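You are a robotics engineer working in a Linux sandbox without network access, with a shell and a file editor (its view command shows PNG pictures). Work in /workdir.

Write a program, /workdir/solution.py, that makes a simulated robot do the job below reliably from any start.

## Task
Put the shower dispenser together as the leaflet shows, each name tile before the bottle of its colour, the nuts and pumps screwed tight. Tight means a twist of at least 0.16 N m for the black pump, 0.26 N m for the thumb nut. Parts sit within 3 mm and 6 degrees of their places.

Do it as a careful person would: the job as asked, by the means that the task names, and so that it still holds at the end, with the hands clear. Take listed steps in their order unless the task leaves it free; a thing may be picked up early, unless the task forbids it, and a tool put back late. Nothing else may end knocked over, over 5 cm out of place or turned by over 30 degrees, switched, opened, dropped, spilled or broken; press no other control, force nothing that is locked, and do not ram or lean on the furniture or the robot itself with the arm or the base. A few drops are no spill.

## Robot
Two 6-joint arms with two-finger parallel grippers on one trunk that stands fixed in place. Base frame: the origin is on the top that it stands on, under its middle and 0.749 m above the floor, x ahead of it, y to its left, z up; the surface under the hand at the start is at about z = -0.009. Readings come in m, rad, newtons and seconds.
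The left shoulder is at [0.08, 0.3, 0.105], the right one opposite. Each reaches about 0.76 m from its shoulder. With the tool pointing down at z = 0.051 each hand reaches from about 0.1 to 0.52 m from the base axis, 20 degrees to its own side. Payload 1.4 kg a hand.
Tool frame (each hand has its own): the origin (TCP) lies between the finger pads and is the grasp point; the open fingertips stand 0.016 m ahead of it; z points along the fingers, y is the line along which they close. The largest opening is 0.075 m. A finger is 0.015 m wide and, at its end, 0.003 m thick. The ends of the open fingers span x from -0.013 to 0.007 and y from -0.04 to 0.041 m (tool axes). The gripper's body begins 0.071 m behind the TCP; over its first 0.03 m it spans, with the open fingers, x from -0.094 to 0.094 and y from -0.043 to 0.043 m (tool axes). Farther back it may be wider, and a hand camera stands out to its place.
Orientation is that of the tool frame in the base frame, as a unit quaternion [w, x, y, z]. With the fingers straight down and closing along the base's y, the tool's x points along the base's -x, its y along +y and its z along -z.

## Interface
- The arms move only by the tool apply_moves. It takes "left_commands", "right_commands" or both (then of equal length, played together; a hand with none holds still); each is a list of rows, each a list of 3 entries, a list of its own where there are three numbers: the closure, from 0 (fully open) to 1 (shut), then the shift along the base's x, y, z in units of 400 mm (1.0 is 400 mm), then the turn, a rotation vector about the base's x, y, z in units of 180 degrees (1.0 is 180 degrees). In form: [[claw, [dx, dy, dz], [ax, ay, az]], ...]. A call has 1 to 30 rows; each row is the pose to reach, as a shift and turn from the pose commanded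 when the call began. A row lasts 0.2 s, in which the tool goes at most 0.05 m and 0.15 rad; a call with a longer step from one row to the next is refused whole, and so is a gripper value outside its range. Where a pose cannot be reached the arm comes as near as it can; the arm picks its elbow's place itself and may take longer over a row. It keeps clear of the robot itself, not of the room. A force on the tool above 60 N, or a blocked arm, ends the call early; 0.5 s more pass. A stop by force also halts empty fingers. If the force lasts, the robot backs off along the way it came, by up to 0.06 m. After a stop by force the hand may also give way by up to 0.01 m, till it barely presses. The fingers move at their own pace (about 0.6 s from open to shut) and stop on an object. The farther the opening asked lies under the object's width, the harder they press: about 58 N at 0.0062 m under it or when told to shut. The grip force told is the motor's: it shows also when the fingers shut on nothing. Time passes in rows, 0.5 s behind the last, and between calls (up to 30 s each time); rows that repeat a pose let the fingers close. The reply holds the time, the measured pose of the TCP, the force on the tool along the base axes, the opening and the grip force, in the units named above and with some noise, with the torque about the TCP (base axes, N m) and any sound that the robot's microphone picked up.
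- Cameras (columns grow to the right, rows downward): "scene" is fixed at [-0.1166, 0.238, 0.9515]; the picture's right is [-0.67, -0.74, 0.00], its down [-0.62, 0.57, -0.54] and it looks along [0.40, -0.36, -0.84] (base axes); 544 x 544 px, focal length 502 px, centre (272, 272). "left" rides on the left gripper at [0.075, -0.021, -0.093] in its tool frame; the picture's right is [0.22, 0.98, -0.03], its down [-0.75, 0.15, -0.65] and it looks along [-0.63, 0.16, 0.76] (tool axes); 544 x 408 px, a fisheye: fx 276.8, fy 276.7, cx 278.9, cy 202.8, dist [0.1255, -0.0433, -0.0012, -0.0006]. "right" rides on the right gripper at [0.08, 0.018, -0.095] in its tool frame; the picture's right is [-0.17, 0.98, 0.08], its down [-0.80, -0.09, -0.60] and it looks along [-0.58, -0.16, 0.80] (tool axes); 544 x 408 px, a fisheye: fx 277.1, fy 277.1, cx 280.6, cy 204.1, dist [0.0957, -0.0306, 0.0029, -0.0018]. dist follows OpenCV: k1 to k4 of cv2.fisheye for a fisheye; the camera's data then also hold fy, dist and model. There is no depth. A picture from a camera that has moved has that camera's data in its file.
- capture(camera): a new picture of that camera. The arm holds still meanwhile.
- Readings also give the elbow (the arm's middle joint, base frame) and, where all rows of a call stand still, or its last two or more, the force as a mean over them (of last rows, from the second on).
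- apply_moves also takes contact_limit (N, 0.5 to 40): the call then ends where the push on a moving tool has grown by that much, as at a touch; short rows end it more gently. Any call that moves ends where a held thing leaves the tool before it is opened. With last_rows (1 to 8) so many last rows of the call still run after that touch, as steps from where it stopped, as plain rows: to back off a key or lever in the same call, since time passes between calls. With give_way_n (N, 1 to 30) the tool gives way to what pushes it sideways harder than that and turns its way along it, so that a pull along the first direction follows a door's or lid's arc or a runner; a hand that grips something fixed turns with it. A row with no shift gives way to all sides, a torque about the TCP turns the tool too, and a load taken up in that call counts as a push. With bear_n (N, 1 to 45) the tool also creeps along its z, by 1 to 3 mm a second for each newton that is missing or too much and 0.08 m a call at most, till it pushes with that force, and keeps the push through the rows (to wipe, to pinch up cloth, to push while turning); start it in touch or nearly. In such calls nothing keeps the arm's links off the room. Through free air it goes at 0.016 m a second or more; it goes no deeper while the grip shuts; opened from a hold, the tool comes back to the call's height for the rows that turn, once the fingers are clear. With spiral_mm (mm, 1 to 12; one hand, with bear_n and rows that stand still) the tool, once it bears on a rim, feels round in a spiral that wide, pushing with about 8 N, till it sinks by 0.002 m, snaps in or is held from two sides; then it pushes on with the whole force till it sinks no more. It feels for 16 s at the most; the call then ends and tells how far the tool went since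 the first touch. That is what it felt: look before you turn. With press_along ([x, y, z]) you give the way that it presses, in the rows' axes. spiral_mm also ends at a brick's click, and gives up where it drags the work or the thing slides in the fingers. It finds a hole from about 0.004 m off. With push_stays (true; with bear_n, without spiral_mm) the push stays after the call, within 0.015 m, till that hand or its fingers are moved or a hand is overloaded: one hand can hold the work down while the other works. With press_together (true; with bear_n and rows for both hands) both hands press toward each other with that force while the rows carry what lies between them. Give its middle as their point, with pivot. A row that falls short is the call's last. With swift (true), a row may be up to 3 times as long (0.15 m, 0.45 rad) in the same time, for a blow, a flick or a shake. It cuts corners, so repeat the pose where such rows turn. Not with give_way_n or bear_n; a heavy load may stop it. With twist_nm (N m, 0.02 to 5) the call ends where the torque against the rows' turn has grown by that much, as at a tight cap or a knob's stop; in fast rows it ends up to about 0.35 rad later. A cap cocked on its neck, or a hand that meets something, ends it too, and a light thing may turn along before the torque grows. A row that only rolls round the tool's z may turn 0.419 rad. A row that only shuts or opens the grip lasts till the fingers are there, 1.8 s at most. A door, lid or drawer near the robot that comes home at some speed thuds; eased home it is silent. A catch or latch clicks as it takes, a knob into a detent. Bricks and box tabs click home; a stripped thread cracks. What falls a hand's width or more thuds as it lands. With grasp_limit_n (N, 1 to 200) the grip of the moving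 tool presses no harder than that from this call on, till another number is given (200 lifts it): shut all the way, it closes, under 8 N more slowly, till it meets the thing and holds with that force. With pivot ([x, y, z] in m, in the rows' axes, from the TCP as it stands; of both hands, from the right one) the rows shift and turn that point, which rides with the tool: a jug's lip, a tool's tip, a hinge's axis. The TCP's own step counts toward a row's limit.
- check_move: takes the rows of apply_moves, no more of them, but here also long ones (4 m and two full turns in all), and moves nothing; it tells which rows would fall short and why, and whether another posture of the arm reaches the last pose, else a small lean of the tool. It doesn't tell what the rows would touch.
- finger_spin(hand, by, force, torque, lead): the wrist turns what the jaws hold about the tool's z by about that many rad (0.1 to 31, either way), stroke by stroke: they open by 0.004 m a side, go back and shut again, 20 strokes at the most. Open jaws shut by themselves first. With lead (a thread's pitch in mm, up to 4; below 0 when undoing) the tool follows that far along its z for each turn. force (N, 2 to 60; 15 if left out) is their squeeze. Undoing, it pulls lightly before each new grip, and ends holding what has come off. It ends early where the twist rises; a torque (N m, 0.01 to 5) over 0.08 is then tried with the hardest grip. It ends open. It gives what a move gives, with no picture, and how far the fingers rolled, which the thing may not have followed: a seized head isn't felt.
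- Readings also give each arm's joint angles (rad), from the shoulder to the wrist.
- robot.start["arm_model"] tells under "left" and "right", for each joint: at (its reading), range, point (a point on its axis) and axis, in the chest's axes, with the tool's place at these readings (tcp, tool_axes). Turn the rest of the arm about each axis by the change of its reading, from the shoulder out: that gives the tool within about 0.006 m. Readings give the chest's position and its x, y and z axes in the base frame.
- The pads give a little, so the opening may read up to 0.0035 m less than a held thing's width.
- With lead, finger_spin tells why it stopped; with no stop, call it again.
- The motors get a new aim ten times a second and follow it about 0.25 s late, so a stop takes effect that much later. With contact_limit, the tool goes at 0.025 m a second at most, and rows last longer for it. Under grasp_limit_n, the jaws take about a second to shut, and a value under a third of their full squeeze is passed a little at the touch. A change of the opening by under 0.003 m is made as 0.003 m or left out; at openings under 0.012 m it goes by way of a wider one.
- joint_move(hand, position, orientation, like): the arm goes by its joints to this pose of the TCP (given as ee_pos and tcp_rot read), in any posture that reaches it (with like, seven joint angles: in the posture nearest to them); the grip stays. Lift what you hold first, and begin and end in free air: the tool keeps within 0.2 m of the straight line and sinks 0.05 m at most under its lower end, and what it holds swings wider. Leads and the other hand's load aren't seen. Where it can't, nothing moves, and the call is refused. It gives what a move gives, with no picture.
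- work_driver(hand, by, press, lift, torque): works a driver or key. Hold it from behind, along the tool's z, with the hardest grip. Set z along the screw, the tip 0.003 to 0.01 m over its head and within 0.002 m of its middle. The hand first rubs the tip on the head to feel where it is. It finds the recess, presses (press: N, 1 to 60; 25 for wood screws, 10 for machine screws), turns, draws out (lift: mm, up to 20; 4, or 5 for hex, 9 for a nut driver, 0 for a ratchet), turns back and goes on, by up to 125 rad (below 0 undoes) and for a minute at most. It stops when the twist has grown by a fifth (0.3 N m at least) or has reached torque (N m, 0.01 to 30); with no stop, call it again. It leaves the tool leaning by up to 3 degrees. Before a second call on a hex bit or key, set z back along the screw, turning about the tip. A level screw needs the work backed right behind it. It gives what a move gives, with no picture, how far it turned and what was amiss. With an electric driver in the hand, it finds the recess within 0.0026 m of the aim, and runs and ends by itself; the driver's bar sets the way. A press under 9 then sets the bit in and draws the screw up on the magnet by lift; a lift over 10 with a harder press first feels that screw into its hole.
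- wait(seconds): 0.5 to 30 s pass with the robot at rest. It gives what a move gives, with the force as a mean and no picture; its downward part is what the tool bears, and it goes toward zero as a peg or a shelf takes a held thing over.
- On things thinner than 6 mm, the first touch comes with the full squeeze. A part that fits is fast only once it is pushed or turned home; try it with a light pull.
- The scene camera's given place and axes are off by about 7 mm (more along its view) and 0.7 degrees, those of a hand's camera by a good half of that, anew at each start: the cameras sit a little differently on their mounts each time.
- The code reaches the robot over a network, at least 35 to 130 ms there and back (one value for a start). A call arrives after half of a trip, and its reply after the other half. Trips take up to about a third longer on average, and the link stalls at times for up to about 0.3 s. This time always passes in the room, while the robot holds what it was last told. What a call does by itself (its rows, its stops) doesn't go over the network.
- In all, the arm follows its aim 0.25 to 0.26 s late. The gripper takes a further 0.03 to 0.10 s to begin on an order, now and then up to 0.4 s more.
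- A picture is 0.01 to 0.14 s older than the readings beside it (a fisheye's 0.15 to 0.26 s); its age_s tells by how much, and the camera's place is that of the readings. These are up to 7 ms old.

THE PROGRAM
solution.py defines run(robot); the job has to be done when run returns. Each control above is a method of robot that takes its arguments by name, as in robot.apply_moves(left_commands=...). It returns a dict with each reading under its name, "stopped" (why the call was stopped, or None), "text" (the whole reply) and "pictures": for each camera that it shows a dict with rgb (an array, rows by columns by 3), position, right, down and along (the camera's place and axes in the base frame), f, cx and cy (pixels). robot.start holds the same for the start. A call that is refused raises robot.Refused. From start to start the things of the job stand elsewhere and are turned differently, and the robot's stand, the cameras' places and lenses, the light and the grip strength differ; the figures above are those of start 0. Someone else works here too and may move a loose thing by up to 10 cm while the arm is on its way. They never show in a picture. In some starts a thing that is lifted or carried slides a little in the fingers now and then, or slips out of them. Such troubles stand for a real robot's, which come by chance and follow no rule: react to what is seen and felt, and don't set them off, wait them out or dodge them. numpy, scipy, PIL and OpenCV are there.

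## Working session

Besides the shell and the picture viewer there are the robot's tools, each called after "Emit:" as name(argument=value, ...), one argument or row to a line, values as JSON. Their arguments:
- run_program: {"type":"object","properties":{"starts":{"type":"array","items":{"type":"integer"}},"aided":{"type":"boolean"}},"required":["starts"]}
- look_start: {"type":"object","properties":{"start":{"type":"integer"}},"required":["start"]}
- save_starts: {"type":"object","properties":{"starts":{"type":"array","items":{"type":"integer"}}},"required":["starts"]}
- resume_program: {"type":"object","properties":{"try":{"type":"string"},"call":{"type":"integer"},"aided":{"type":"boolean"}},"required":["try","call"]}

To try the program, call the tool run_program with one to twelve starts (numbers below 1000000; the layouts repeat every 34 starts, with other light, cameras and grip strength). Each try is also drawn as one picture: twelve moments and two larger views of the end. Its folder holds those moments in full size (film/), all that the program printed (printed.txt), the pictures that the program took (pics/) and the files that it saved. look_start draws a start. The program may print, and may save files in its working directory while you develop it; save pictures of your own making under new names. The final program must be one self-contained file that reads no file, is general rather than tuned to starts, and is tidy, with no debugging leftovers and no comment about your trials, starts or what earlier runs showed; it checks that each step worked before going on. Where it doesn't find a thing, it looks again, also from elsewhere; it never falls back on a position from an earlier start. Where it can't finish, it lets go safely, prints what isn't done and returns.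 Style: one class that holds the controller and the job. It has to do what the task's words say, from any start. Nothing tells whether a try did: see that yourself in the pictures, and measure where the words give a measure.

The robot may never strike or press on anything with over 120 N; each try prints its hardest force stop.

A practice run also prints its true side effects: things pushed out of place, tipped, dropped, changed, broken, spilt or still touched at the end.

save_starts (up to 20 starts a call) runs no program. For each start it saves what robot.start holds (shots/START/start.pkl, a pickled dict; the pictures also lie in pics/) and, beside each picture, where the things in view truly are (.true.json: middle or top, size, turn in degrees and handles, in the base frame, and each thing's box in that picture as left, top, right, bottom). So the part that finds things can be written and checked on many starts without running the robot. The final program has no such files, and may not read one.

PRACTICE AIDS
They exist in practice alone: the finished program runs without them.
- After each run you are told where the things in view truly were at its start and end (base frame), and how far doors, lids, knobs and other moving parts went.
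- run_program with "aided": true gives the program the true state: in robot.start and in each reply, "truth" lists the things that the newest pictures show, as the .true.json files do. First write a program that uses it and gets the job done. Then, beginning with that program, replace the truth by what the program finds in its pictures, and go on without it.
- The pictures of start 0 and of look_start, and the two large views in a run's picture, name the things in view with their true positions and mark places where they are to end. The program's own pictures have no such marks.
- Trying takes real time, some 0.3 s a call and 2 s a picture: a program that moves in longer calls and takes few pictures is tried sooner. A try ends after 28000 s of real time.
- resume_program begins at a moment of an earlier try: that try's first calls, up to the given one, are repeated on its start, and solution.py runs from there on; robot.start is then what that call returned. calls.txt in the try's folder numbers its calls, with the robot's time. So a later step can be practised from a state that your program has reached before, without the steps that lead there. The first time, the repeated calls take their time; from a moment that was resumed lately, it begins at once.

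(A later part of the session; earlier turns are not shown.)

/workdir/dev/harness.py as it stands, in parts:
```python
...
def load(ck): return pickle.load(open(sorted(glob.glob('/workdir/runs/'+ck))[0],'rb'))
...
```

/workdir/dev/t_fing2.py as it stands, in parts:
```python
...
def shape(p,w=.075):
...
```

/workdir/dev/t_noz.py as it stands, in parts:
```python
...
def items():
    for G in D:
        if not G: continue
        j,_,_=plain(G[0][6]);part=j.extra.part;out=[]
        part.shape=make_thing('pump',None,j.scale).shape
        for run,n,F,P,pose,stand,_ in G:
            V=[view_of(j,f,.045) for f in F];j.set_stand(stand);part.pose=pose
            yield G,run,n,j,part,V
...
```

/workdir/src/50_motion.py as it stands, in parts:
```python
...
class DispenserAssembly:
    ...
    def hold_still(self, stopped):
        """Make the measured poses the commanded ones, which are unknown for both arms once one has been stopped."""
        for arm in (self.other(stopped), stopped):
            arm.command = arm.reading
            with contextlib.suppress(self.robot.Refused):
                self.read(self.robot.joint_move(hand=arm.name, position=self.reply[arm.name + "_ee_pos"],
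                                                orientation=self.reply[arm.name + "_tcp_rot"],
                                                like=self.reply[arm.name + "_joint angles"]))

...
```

```bash
cd /workdir; cat src/25_parts.py; cat dev/offl.py; python - <<'EOF'
import glob,cv2,numpy as np
R=[]
for s in (127,132):
    f=sorted(glob.glob('runs/048_start%d/film/*.png'%s))
    T=[]
    for x in f:
        im=cv2.imread(x)[170:400,110:380]; im=np.clip(255*(im/255.)**.7,0,255).astype('uint8')
        cv2.putText(im,str(s)+' '+x.split('_')[-1][:-4],(4,16),0,.5,(0,255,255),1);T.append(im)
    R+= [np.hstack(T[:6]),np.hstack(T[6:])]
cv2.imwrite('v/rest048.png',np.vstack(R))
EOF
```

```text
# ---------------------------------------------------------------- the dispenser
# Nominal sizes; one common scale is measured on the stand. The stand's x runs from
# left to right, its y from the name tiles to the bottles. A part's origin is the
# middle of its underside (for a pump, of its collar's).

PITCH, ROW_Y, SLOT_Y, POST_X = 0.0751, 0.016, -0.0402, 0.1302
FLOOR_Z, PLATE_Z, POST_Z, STUD_Z = 0.008, 0.028, 0.114, 0.13
BODY_Z, NECK_Z, BAR_Z, BOSS_Z, NUT_Z = 0.1044, 0.132, 0.006, 0.004, 0.015
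COLLAR_Z, TUBE_Z, TILE_Z = 0.0185, -0.085, 0.034
TABLE_SIZE, LEAFLET_SIZE, LEAFLET_SLOPE = (1.3, 0.85), (0.42, 0.3), 60 * DEG
PLACES = (-PITCH, 0, PITCH)
# The range of turns in which a thing's front faces the robot.
FACING = (-165 * DEG, -15 * DEG)
# Where step 2 shows the three bottles, in parts of the leaflet's half width and of its height.
LEAFLET_BOTTLES = np.array([(-0.32, 0.685, 0), (-0.228, 0.675, 0), (-0.135, 0.665, 0)])
# For each kind of thing: how many there are, and what share of its outline must be seen.
STOCK = {"stand": (1, 0.55), "pump holder": (1, 0.2), "tile holder": (1, 0.35), "bar": (1, 0.56),
         "bottle": (3, 0.42), "tile": (3, 0.35), "pump": (3, 0.38), "nut": (2, 0.33)}
COLOURED = ("bottle", "tile")

# Where the parts come to rest in the stand, in the order of the leaflet.
SEATS = {"bottle": [(x, ROW_Y, FLOOR_Z) for x in PLACES], "bar": [(0, ROW_Y, POST_Z)],
         "nut": [(x, ROW_Y, 0.1266) for x in (-POST_X, POST_X)],
         "pump": [(x, ROW_Y, 0.1315) for x in (0, -PITCH, PITCH)],
         "tile": [(x, SLOT_Y, 0.016) for x in PLACES]}
# For what is screwed: its turns and its travel till it is home, the twist that it needs, and its turn in each row.
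THREADS = {"nut": Record(turns=6.3, travel=0.0066, torque=0.26, pace=0.11),
           "pump": Record(turns=2.0, travel=0.0065, torque=0.16, pace=0.06)}


def pieces_of(kind):
    if kind == "stand":
        pieces = [box((0, 0, PLATE_Z / 2), (0.3, 0.11, PLATE_Z), 0.009)]
        for x in PLACES:
            pieces += [recess((x, ROW_Y, PLATE_Z), 0.0497, 0.0497, 0.0085),
                       recess((x, SLOT_Y, PLATE_Z), 0.0475, 0.0074, 0.008)]
        for x in (-POST_X, POST_X):
            pieces += [cylinder(x, ROW_Y, PLATE_Z, POST_Z, 0.007, 0.01, ends=()),
                       cylinder(x, ROW_Y, POST_Z, STUD_Z, 0.003, 0.005, ends=())]
        return pieces
    if kind == "bottle":
        return [box((0, 0, BODY_Z / 2), (0.0477, 0.0477, BODY_Z), 0.0062, 0.0035),
                cylinder(0, 0, BODY_Z, NECK_Z, 0.011, 0.003, ends=()), rim(NECK_Z * Z, 0.0077, count=36)]
    if kind == "bar":
        strips = ((0, 0.0159, 0.2895, 0.0059), (PITCH / 2, 0, 0.049, 0.026), (0.1164, 0, 0.0567, 0.026))
        solids = [box((k * x, k * y, BAR_Z / 2), (*size, BAR_Z), 1)[0] for x, y, *size in strips for k in (1, -1)]
        return ([(np.vstack(solids), box((0, 0, BAR_Z / 2), (0.2895, 0.0377, BAR_Z), 0.009)[1])]
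                + [rim((x, 0, BAR_Z), 0.013, contrast=ANY) for x in PLACES]
                + [rim((x, 0, BAR_Z), 0.004, count=8) for x in (-POST_X, POST_X)])
    if kind == "nut":
        return [cylinder(0, 0, BOSS_Z, NUT_Z, 0.013, 0.004, YELLOW, count=32), rim(NUT_Z * Z, 0.0032, count=10),
                cylinder(0, 0, 0, BOSS_Z, 0.008, 0.004, YELLOW, (-1,)), rim(0 * Z, 0.0032, -1, count=10)]
    if kind == "pump":
        return [cylinder(0, 0, 0, COLLAR_Z, 0.0154, 0.004, DARK), cylinder(0, 0, 0.034, 0.045, 0.0103, 0.004, DARK),
                cylinder(0, 0, COLLAR_Z, 0.034, 0.0045, 0.014, ends=()),
                cylinder(0, 0, TUBE_Z, 0, 0.0022, 0.005, ANY, (-1,), 6),
                box((0.019, 0, 0.0413), (0.022, 0.0057, 0.0057), 0.003, 0.0024, DARK),
                cylinder(0.027, 0, 0.035, 0.04, 0.0028, 1, DARK, ())]
    if kind == "tile":
        return [box((0, 0, TILE_Z / 2), (0.046, 0.006, TILE_Z), 0.003)]
    if kind == "tile holder":
        return [box((0, 0, 0.008), (0.22, 0.05, 0.016), 0.008, contrast=YELLOW)]
    if kind == "pump holder":
        return [box(centre, size, 0.01, contrast=YELLOW) for centre, size in (
            ((0, 0, 0.004), (0.21, 0.08, 0.008)), ((0, 0, 0.095), (0.21, 0.05, 0.01)),
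            ((-0.1, 0, 0.05), (0.01, 0.05, 0.1)), ((0.1, 0, 0.05), (0.01, 0.05, 0.1)))]
    if kind == "bar rest":
        return [box((x, 0, 0.006), (0.02, 0.05, 0.012), 1) for x in (-0.09, 0.09)]
    if kind == "table":
        return [(box((0, 0, -0.02), TABLE_SIZE + (0.04,), 1)[0], recess(0 * Z, *TABLE_SIZE, 0.02, ANY)[1])]
    if kind == "walls":
        return [box(centre, (2, 2, 2), 9) for centre in ((-1.8, 0, 0), (1.75, 0, 0), (0, 1.42, 0))]
    behind = box((0, LEAFLET_SIZE[1] / 2, -0.05), LEAFLET_SIZE + (0.1,), 1)[0]
    return [(behind, recess((0, LEAFLET_SIZE[1] / 2, 0), *LEAFLET_SIZE, 0.01, LIGHT)[1])]


def rests_of(kind, scale):
    """The ways in which a thing may lie on the table, the usual one first."""
    return {
        "bottle": [shift(), shift(z=0.024 * scale) @ turn("y", 90 * DEG)],
        "bar": [shift(z=0.012 * scale), shift()],
        "nut": [shift(), shift(z=0.013 * scale) @ turn("y", 90 * DEG)],
        "pump": [shift(z=0.018 * scale) @ turn("y", -98 * DEG), shift(z=0.024 * scale) @ turn("y", -92 * DEG)],
        "tile": [shift(z=0.003 * scale) @ turn("x", 90 * DEG), shift()],
        "pump holder": [shift(), shift(z=0.105 * scale) @ turn("y", 90 * DEG)],
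    }.get(kind, [shift()])


def make_thing(kind, pose, scale=1.0, pieces=None):
    """A thing in the room. Once it is fitted, seat is its pose in the stand's frame."""
    return Record(kind=kind, pose=pose, shape=make_shape(pieces or pieces_of(kind), scale), seat=None,
                  inspected=False, failures=[], turned=0.0, tight=kind not in THREADS)


def hand_of(arm):
    """The gripper, as a thing that hides others."""
    fingers = [box((x, sign * (arm.opening + thick) / 2, z), (0.012 - 2 * x, thick, size), 1) for sign in (1, -1)
               for x, z, thick, size in ((-0.006, 0.008, 0.006, 0.018), (-0.017, -0.014, 0.012, 0.028))]
    return make_thing("robot", arm.tool, pieces=fingers + [box((-0.04, 0, -0.13), (0.092, 0.08, 0.204), 1),
                                                           box((0.05, 0, -0.115), (0.12, 0.07, 0.05), 1)])


def robot_fixtures(arms):
    """The scene camera's pole and the arms' feet."""
    ends = [cylinder(x, 0, bottom, top, radius, 1) for x, bottom, top, radius in (
        (0, 0, 0.065, 0.058), (0, 0, 0.12, 0.044), (-0.155, 0.52, 1, 0.07))]
    foot = [box((0, 0, -0.08), size, 1) for size in ((0.048, 0.228, 0.08), (0.088, 0.2, 0.08), (0.088, 0.11, 0.18))]
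    return [make_thing("robot", shift(), pieces=ends),
            make_thing("robot", shift(z=0.105) @ turn("y", -0.346), pieces=[cylinder(0, 0, 0, 0.46, 0.027, 1)]),
            *(make_thing("robot", arm.base, pieces=foot) for arm in arms)]
from harness import *
def captures(run):
    C=[int(l.split()[0]) for l in open('/workdir/runs/%s/calls.txt'%run) if 'capture' in l]
    F=sorted(glob.glob('/workdir/runs/%s/pics/*.png'%run),key=lambda f:int(f.split('/')[-1].split('_')[0]))
    return dict(zip(C,F[-len(C):]))
def view_of(j,f,opening=.045):
    p=json.load(open(f[:-3]+'json'));p['rgb']=cv2.imread(f)[...,::-1];arm=j.arms['right' in f]
    v=make_view(p);r=joint_angles(arm.stated_base,v.pose@invert(arm.stated_camera))
    v.arm,v.opening,v.reading=arm,opening,r;v.pose=tool_pose(arm.base,r+error_terms(r,0)@arm.trim[JOINT_TRIMS])@arm.camera
    v.free,v.blockers=free_mask(v),[];return v
def plain(ck):
    j,n,T=load(ck);j.__class__=DispenserAssembly
    for a in j.arms: a.drag=0.
    for t in j.things:
        if not isinstance(t.failures,list): t.failures=[]
    return j,n,T
```

View /workdir/v/rest048.png

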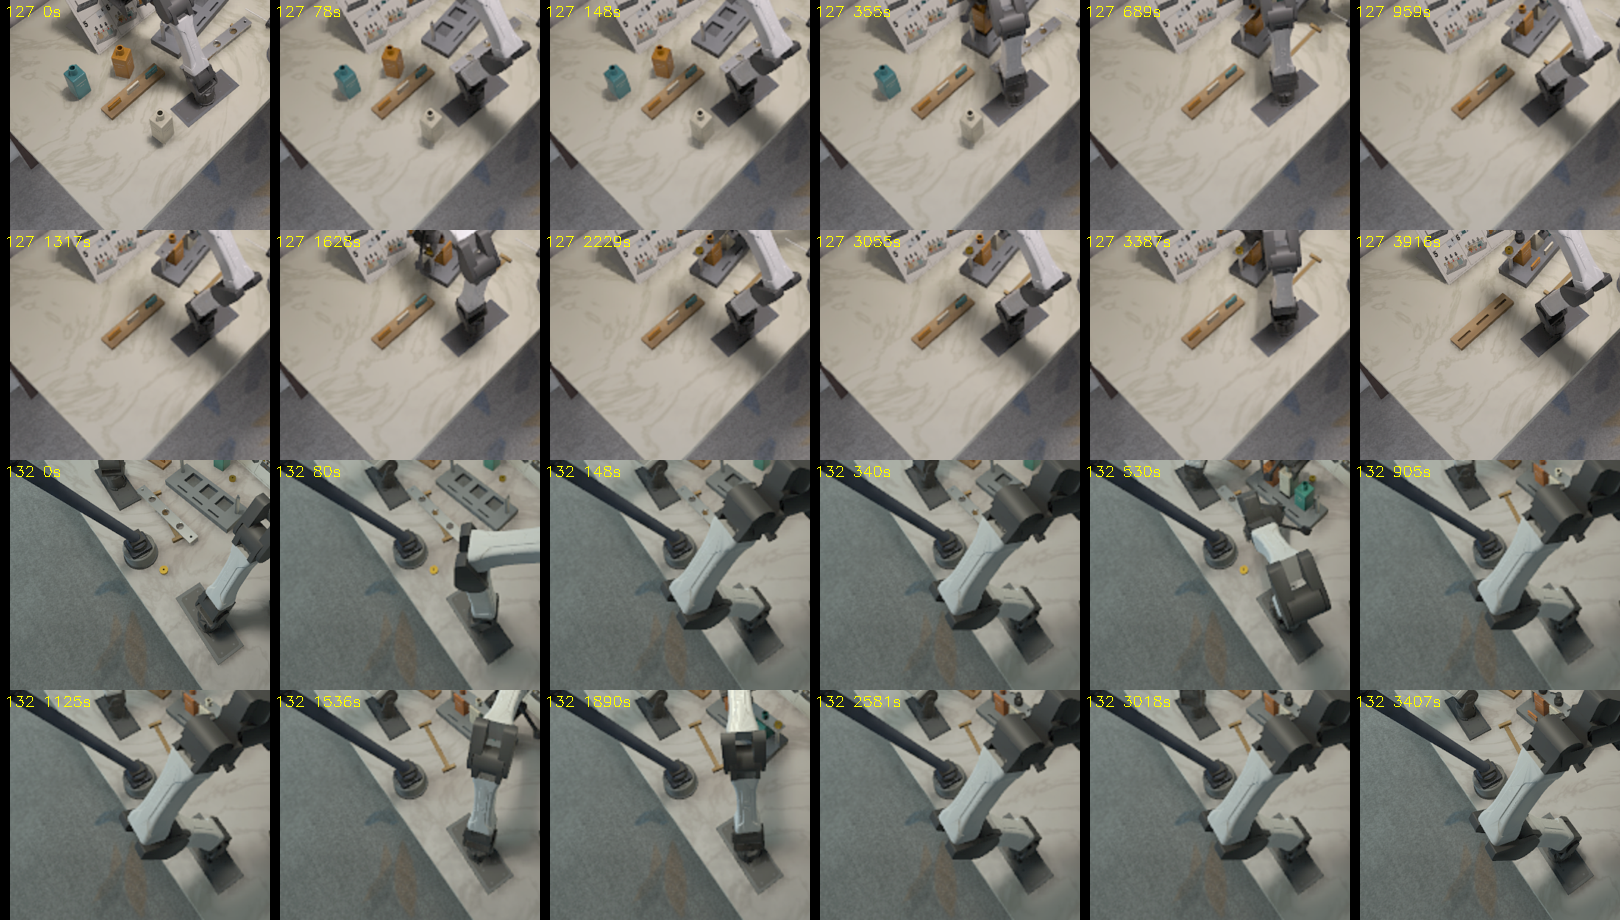

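```bash
cd /workdir; python - <<'EOF'
import glob,cv2,json,numpy as np
bar={125:(.181,-.143),127:(.174,.14),129:(.207,.071),131:(.228,-.009),132:(.14,.081),134:(.178,-.075),135:(.174,.07),136:(.185,-.17)}
def px(c,p):
    d=np.array(p)-c['position'];x,y,z=[d@np.array(c[k]) for k in('right','down','along')]
    if 'dist' in c and c.get('model','')!='' and 'fish' in str(c.get('model')):
        r=np.hypot(x,y);t=np.arctan2(r,z);k=c['dist'];t2=t*(1+k[0]*t**2+k[1]*t**4+k[2]*t**6+k[3]*t**8)
        return c['cx']+c['f']*t2*x/r,c['cy']+c['f']*t2*y/r,t,np.linalg.norm(d)
    return c['cx']+c['f']*x/z,c['cy']+c['f']*y/z
g=lambda im:np.clip(255*(im/255.)**.65,0,255).astype('uint8')
R=[]
for s,b in bar.items():
    c=json.load(open('shots/%d/pics/000_scene.json'%s));u,v=px(c,(*b,0))
    f=sorted(glob.glob('runs/048_start%d/film/*.png'%s));T=[]
    for x in (f[0],f[-2],f[-1]):
        im=cv2.imread(x);o=(im.shape[1]-im.shape[0])/2;k=im.shape[0]/544
        im=cv2.resize(cv2.getRectSubPix(im,(130,130),(o+k*u,k*v)),(270,270),interpolation=cv2.INTER_CUBIC);im=g(im)
        for q in (67,135,202): im[q,::3]=im[::3,q]=(255,255,0)
        cv2.putText(im,str(s)+' '+x.split('_')[-1][:-4],(4,16),0,.5,(0,255,255),1);T.append(im)
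    R.append(np.hstack(T))
cv2.imwrite('v/rest048.png',np.vstack([np.hstack(R[i:i+2]) for i in range(0,8,2)]))
R=[]
for s,p in ((125,(.323,-.226,.14)),(127,(.371,.005,.13)),(134,(.296,.086,.124))):
    f=sorted(glob.glob('runs/048_start%d/pics/*t.png'%s),key=lambda p:int(p.split('/')[-1].split('_')[0]))[-75:]
    C=[(x,*px(json.load(open(x[:-3]+'json')),p)) for x in f]
    C=[c for c in C if 70<c[1]<474 and 50<c[2]<330 and c[3]<1.1 and c[4]<.3 and not(150<c[1]<400 and c[2]>190)]
    T=[]
    for c in [C[i] for i in np.linspace(0,len(C)-1,4).astype(int)]:
        im=g(cv2.resize(cv2.getRectSubPix(cv2.imread(c[0]),(240,200),c[1:3]),(360,300)));cv2.putText(im,'%d %s'%(s,c[0].split('/')[-1]),(4,16),0,.5,(0,255,255),1);T.append(im)
    R.append(np.hstack(T))
cv2.imwrite('v/miss048.png',np.vstack(R))
EOF
```

```text
Traceback (most recent call last):
  File "<stdin>", line 27, in <module>
IndexError: list index out of range
```

View /workdir/v/rest048.png

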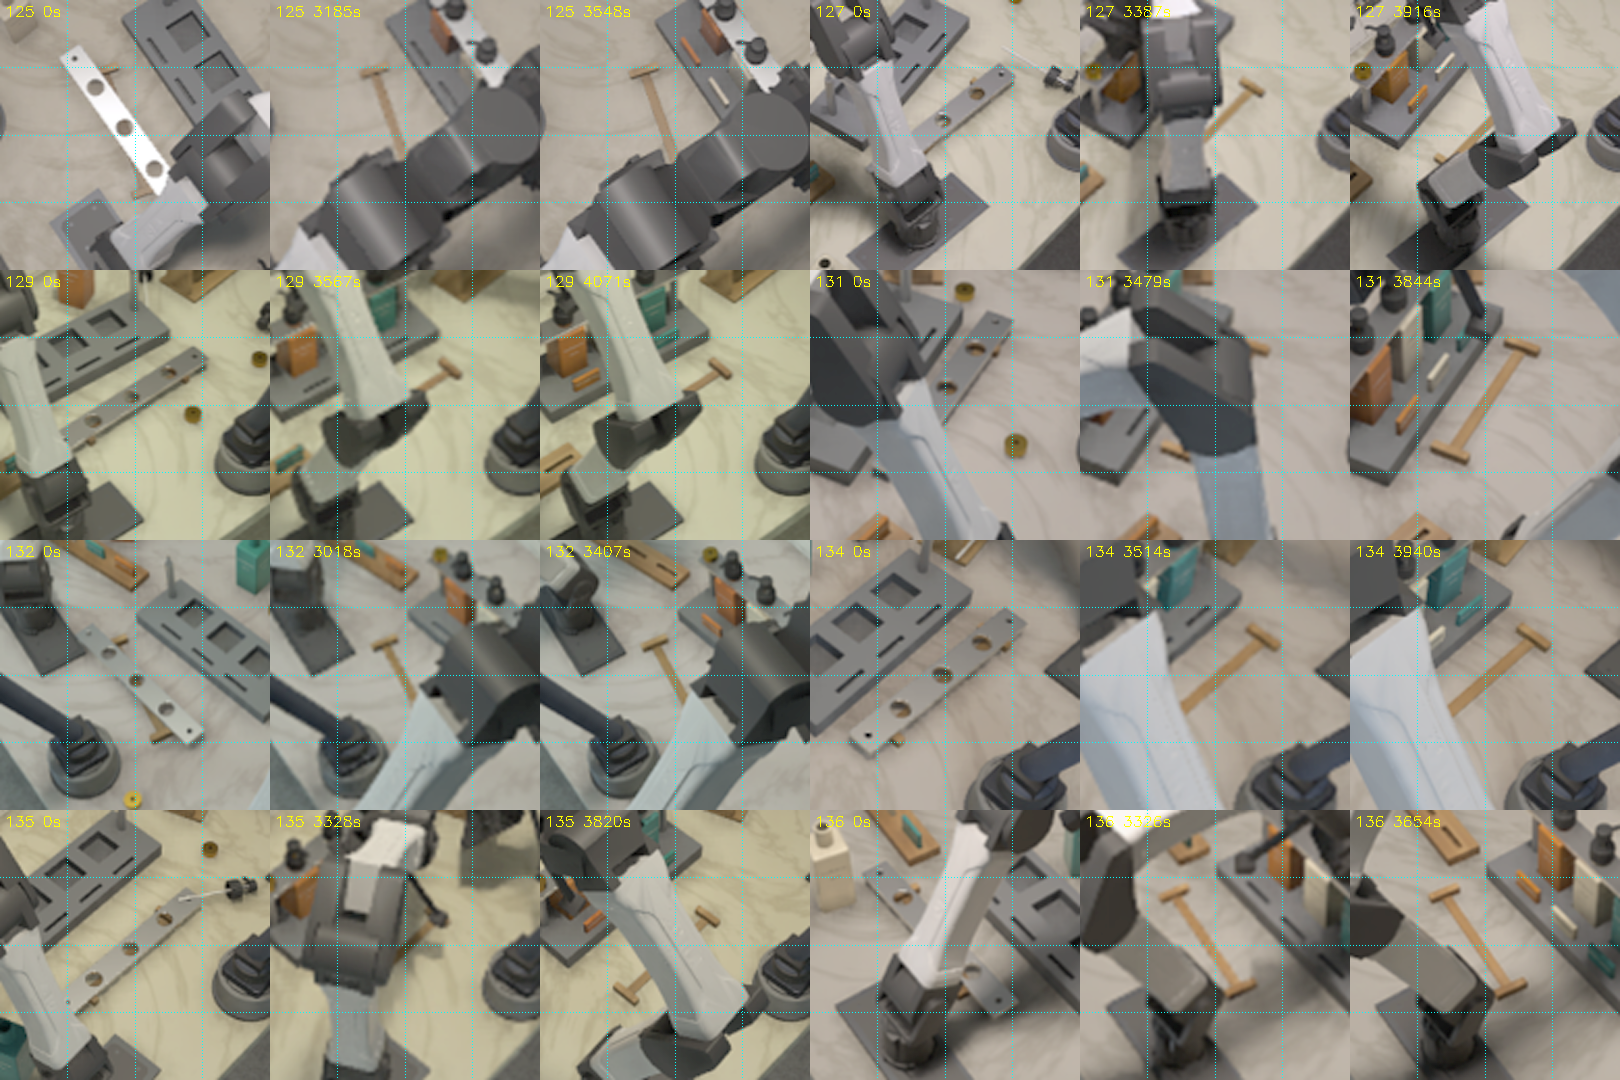

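View /workdir/v/miss048.png

```text
The path /workdir/v/miss048.png does not exist. Please provide a valid path.
```

```bash
cd /workdir; cat runs/048_start125/pics/1797_right.json | tr -d ' \n'; echo; python - <<'EOF'
import glob,cv2,json,numpy as np
def px(c,p):
    d=np.array(p)-c['position'];x,y,z=[d@np.array(c[k]) for k in('right','down','along')]
    r=np.hypot(x,y);t=np.arctan2(r,z);k=c['dist'];t2=t*(1+k[0]*t**2+k[1]*t**4+k[2]*t**6+k[3]*t**8)
    return c['cx']+c['f']*t2*x/r,c['cy']+c['f']*t2*y/r,t,np.linalg.norm(d)
g=lambda im:np.clip(255*(im/255.)**.65,0,255).astype('uint8')
R=[]
for s,p in ((125,(.323,-.226,.14)),(127,(.371,.005,.13)),(134,(.296,.086,.124))):
    f=sorted(glob.glob('runs/048_start%d/pics/*t.png'%s),key=lambda p:int(p.split('/')[-1].split('_')[0]))[-150:]
    C=[(x,*px(json.load(open(x[:-3]+'json')),p)) for x in f]
    C=[c for c in C if 30<c[1]<514 and 25<c[2]<370 and c[4]<.35 and not(150<c[1]<400 and c[2]>230)][-8:]
    T=[]
    for c in [C[i] for i in np.linspace(0,len(C)-1,4).astype(int)]:
        im=g(cv2.resize(cv2.getRectSubPix(cv2.imread(c[0]),(240,200),c[1:3]),(360,300)));cv2.putText(im,'%d %s'%(s,c[0].split('/')[-1]),(4,16),0,.5,(0,255,255),1);T.append(im)
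    R.append(np.hstack(T))
cv2.imwrite('v/miss048.png',np.vstack(R))
EOF
for s in 129 134 135; do echo $s; grep joint_move runs/048_start$s/calls.txt | awk 'NR%2==1{printf "%s(%ds) ",$1,$2}'; echo; done; grep -n "self.order" -B14 -A3 src/60_seeing.py | head -60
```

```text
{"position":[0.2019,-0.1636,0.1971],"right":[-0.8523,-0.5046,0.1377],"down":[-0.5184,0.8499,-0.0943],"along":[-0.0696,-0.1518,-0.986],"f":261.3,"cx":270.6,"cy":199.0,"fy":261.3,"dist":[0.1364,-0.0413,0.0013,-0.0002],"model":"fisheye","age_s":0.182}
129
324(701s) 563(1183s) 576(1201s) 589(1217s) 1047(2137s) 1060(2153s) 1247(2578s) 1261(2600s) 1273(2616s) 1458(2983s) 1527(3143s) 1540(3164s) 1552(3179s) 1771(3632s) 1786(3652s) 
134
318(741s) 735(1552s) 749(1573s) 765(1594s) 1053(2201s) 1067(2221s) 1080(2237s) 1254(2615s) 1267(2640s) 1506(3138s) 1521(3157s) 1534(3174s) 1706(3560s) 1725(3587s) 1740(3607s) 
135
586(1228s) 599(1245s) 617(1267s) 877(1760s) 890(1777s) 905(1796s) 917(1810s) 1121(2242s) 1135(2266s) 1149(2284s) 1429(2841s) 1445(2869s) 1605(3220s) 1618(3237s) 1732(3480s) 
151-        sides = [box((0, side * 1.59, 0), (2, 2, 2), 9) for side in (1, -1)]
152-        self.things, views = robot_fixtures(self.arms) + [make_thing("walls", shift(), pieces=sides)], []
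153-        for arm in self.arms:
154-            path = np.array([arm.q, arm.q, arm.q, PARKED])
155-            path[1:3, 1:4] = (0, 1.3, 1.45), PARKED[1:4]
156-            self.follow(arm, subdivide(path, 0.04))
157-        self.survey(views)
158-        calibrate(self.arms, views, (32, 10))
159-        self.read(self.reply)
160-        self.find_stand(views)
161-        self.survey(views)
162-        self.recalibrate(views)
163-        fit = fit_leaflet(views, self.table, self.things)
164-        leaflet = make_thing("leaflet", fit.pose, fit.factor)
165:        self.order = colour_order(best_views(views, leaflet, self.things), leaflet, self.things)
166-        self.things.append(leaflet)
167-        for kind in STOCK:
168-            self.search(views, kind, 1 + (kind == "pump holder"))
```

View /workdir/v/miss048.png

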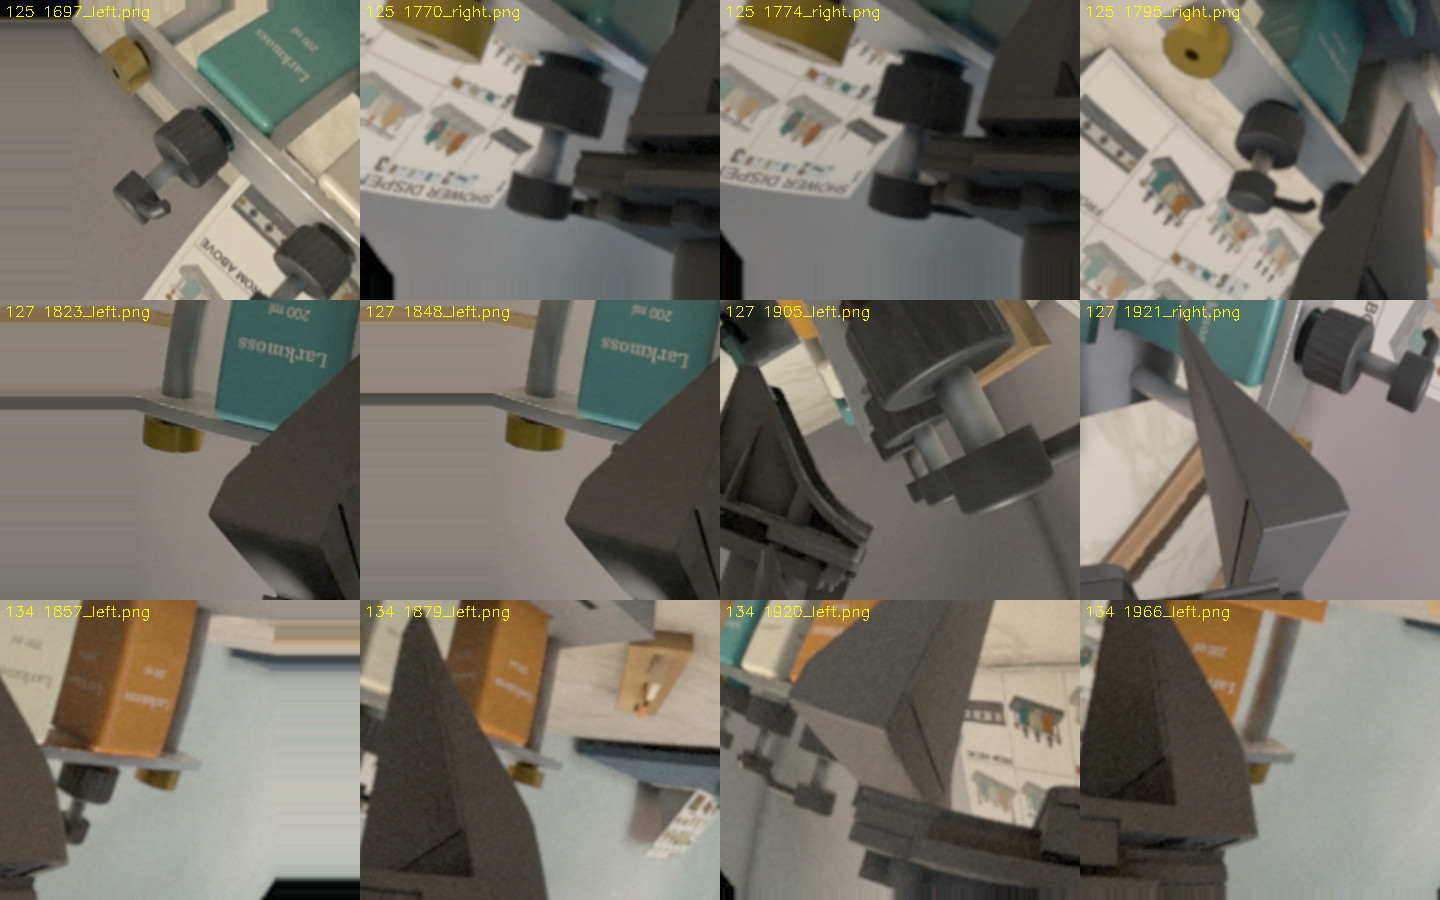

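```bash
cd /workdir; python - <<'EOF'
import glob,cv2,json,numpy as np
def captures(run):
    C=[int(l.split()[0]) for l in open('/workdir/runs/%s/calls.txt'%run) if 'capture' in l]
    F=sorted(glob.glob('/workdir/runs/%s/pics/*.png'%run),key=lambda f:int(f.split('/')[-1].split('_')[0]))
    return dict(zip(C,F[-len(C):]))
g=lambda im:np.clip(255*(im/255.)**.7,0,255).astype('uint8')
R=[]
for s,n in ((129,324),(129,1458),(134,318),(135,1732)):
    C=captures('048_start%d'%s);a=[k for k in C if k<n][-1:];b=[k for k in C if k>n];T=[]
    for k in a+[b[0],b[2],b[5]]:
        im=g(cv2.resize(cv2.imread(C[k]),(400,300)));cv2.putText(im,'%d stop %d: call %d %s'%(s,n,k,C[k].split('_')[-1][:-4]),(4,16),0,.5,(0,255,255),1);T.append(im)
    R.append(np.hstack(T))
cv2.imwrite('v/mis048.png',np.vstack(R))
EOF
sed -n 1440,1464p runs/048_start129/calls.txt | tr '\n' ';'; echo; grep -n "open(\|pickle\|truth\|imwrite\|import \|print(" solution.py; grep -n -i "start [0-9]\|run 0\|trial\|earlier\|debug\|TODO" solution.py; grep -c "^class " solution.py; grep -n "^class \|^Record" solution.py; sed -n 1,25p solution.py; cmp solution.py runs/048_start136/solution.py && echo identical
```

```text
1440 2942.5 s apply_moves;1441 2943.3 s apply_moves;1442 2944.3 s apply_moves;1443 2946.8 s apply_moves;1444 2948.6 s apply_moves;1445 2952.5 s apply_moves;1446 2957.1 s apply_moves;1447 2957.2 s capture;1448 2959.8 s apply_moves;1449 2961.2 s apply_moves;1450 2962.7 s apply_moves;1451 2963.7 s apply_moves;1452 2969.7 s apply_moves;1453 2970.5 s apply_moves;1454 2971.5 s apply_moves;1455 2973.7 s apply_moves;1456 2975.6 s apply_moves;1457 2982.9 s apply_moves;1458 2983.8 s joint_move;1459 2984.8 s joint_move;1460 2988.6 s apply_moves;1461 2988.7 s capture;1462 2992.1 s apply_moves;1463 2992.2 s capture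;1464 2997.9 s apply_moves;
11:import contextlib
12:import functools
13:import itertools
14:import math
15:from types import SimpleNamespace as Record
17:import cv2
18:import numpy as np
19:from scipy.sparse.csgraph import dijkstra
20:from scipy.spatial.transform import Rotation
111:        blocked = [(a, b) for a, b in zip(way, way[1:]) if not is_open(a, b)]
1955:        print("A %s is tight after %.2f turns." % (part.kind, part.turned / (2 * np.pi)))
2037:                print("Mishap:", mishap)
2053:                print("Stopped:", reason)
2055:        print("Not done: " + ", ".join(undone) if undone else "The dispenser is assembled.")
1
1070:class DispenserAssembly:
"""Assemble the shower dispenser with two soft arms and their hand cameras.

The arms first look over the table and calibrate their joints and cameras on its
pattern. Parts are found and followed by fitting their outlines to the pictures.
Each part is then taken, carried and fitted in the order of the leaflet: bottles,
locking bar, thumb nuts, pumps, name tiles.

Poses are 4 x 4 matrices in the base frame, with z counted from the table's top;
units are m, rad, N and s.
"""
import contextlib
import functools
import itertools
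import math
from types import SimpleNamespace as Record

import cv2
import numpy as np
from scipy.sparse.csgraph import dijkstra
from scipy.spatial.transform import Rotation

X, Y, Z = np.eye(3)
DEG = np.pi / 180


identical
```

View /workdir/v/mis048.png

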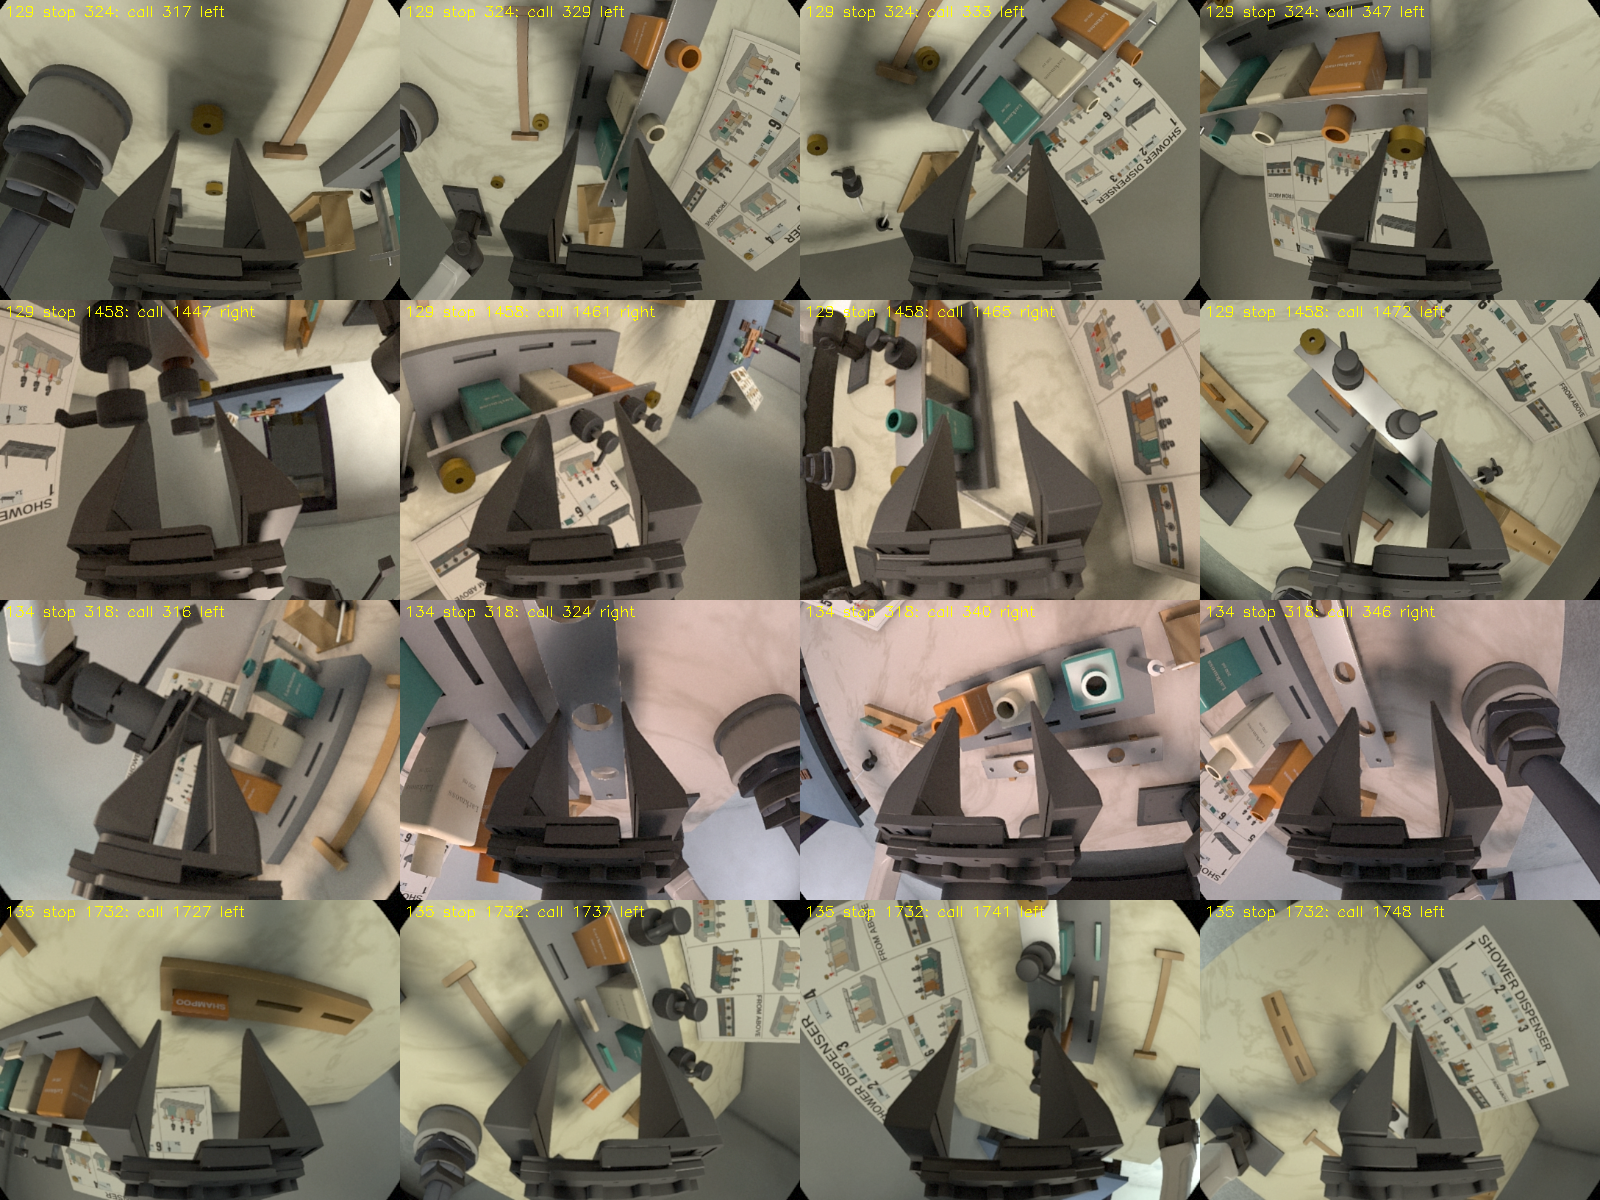

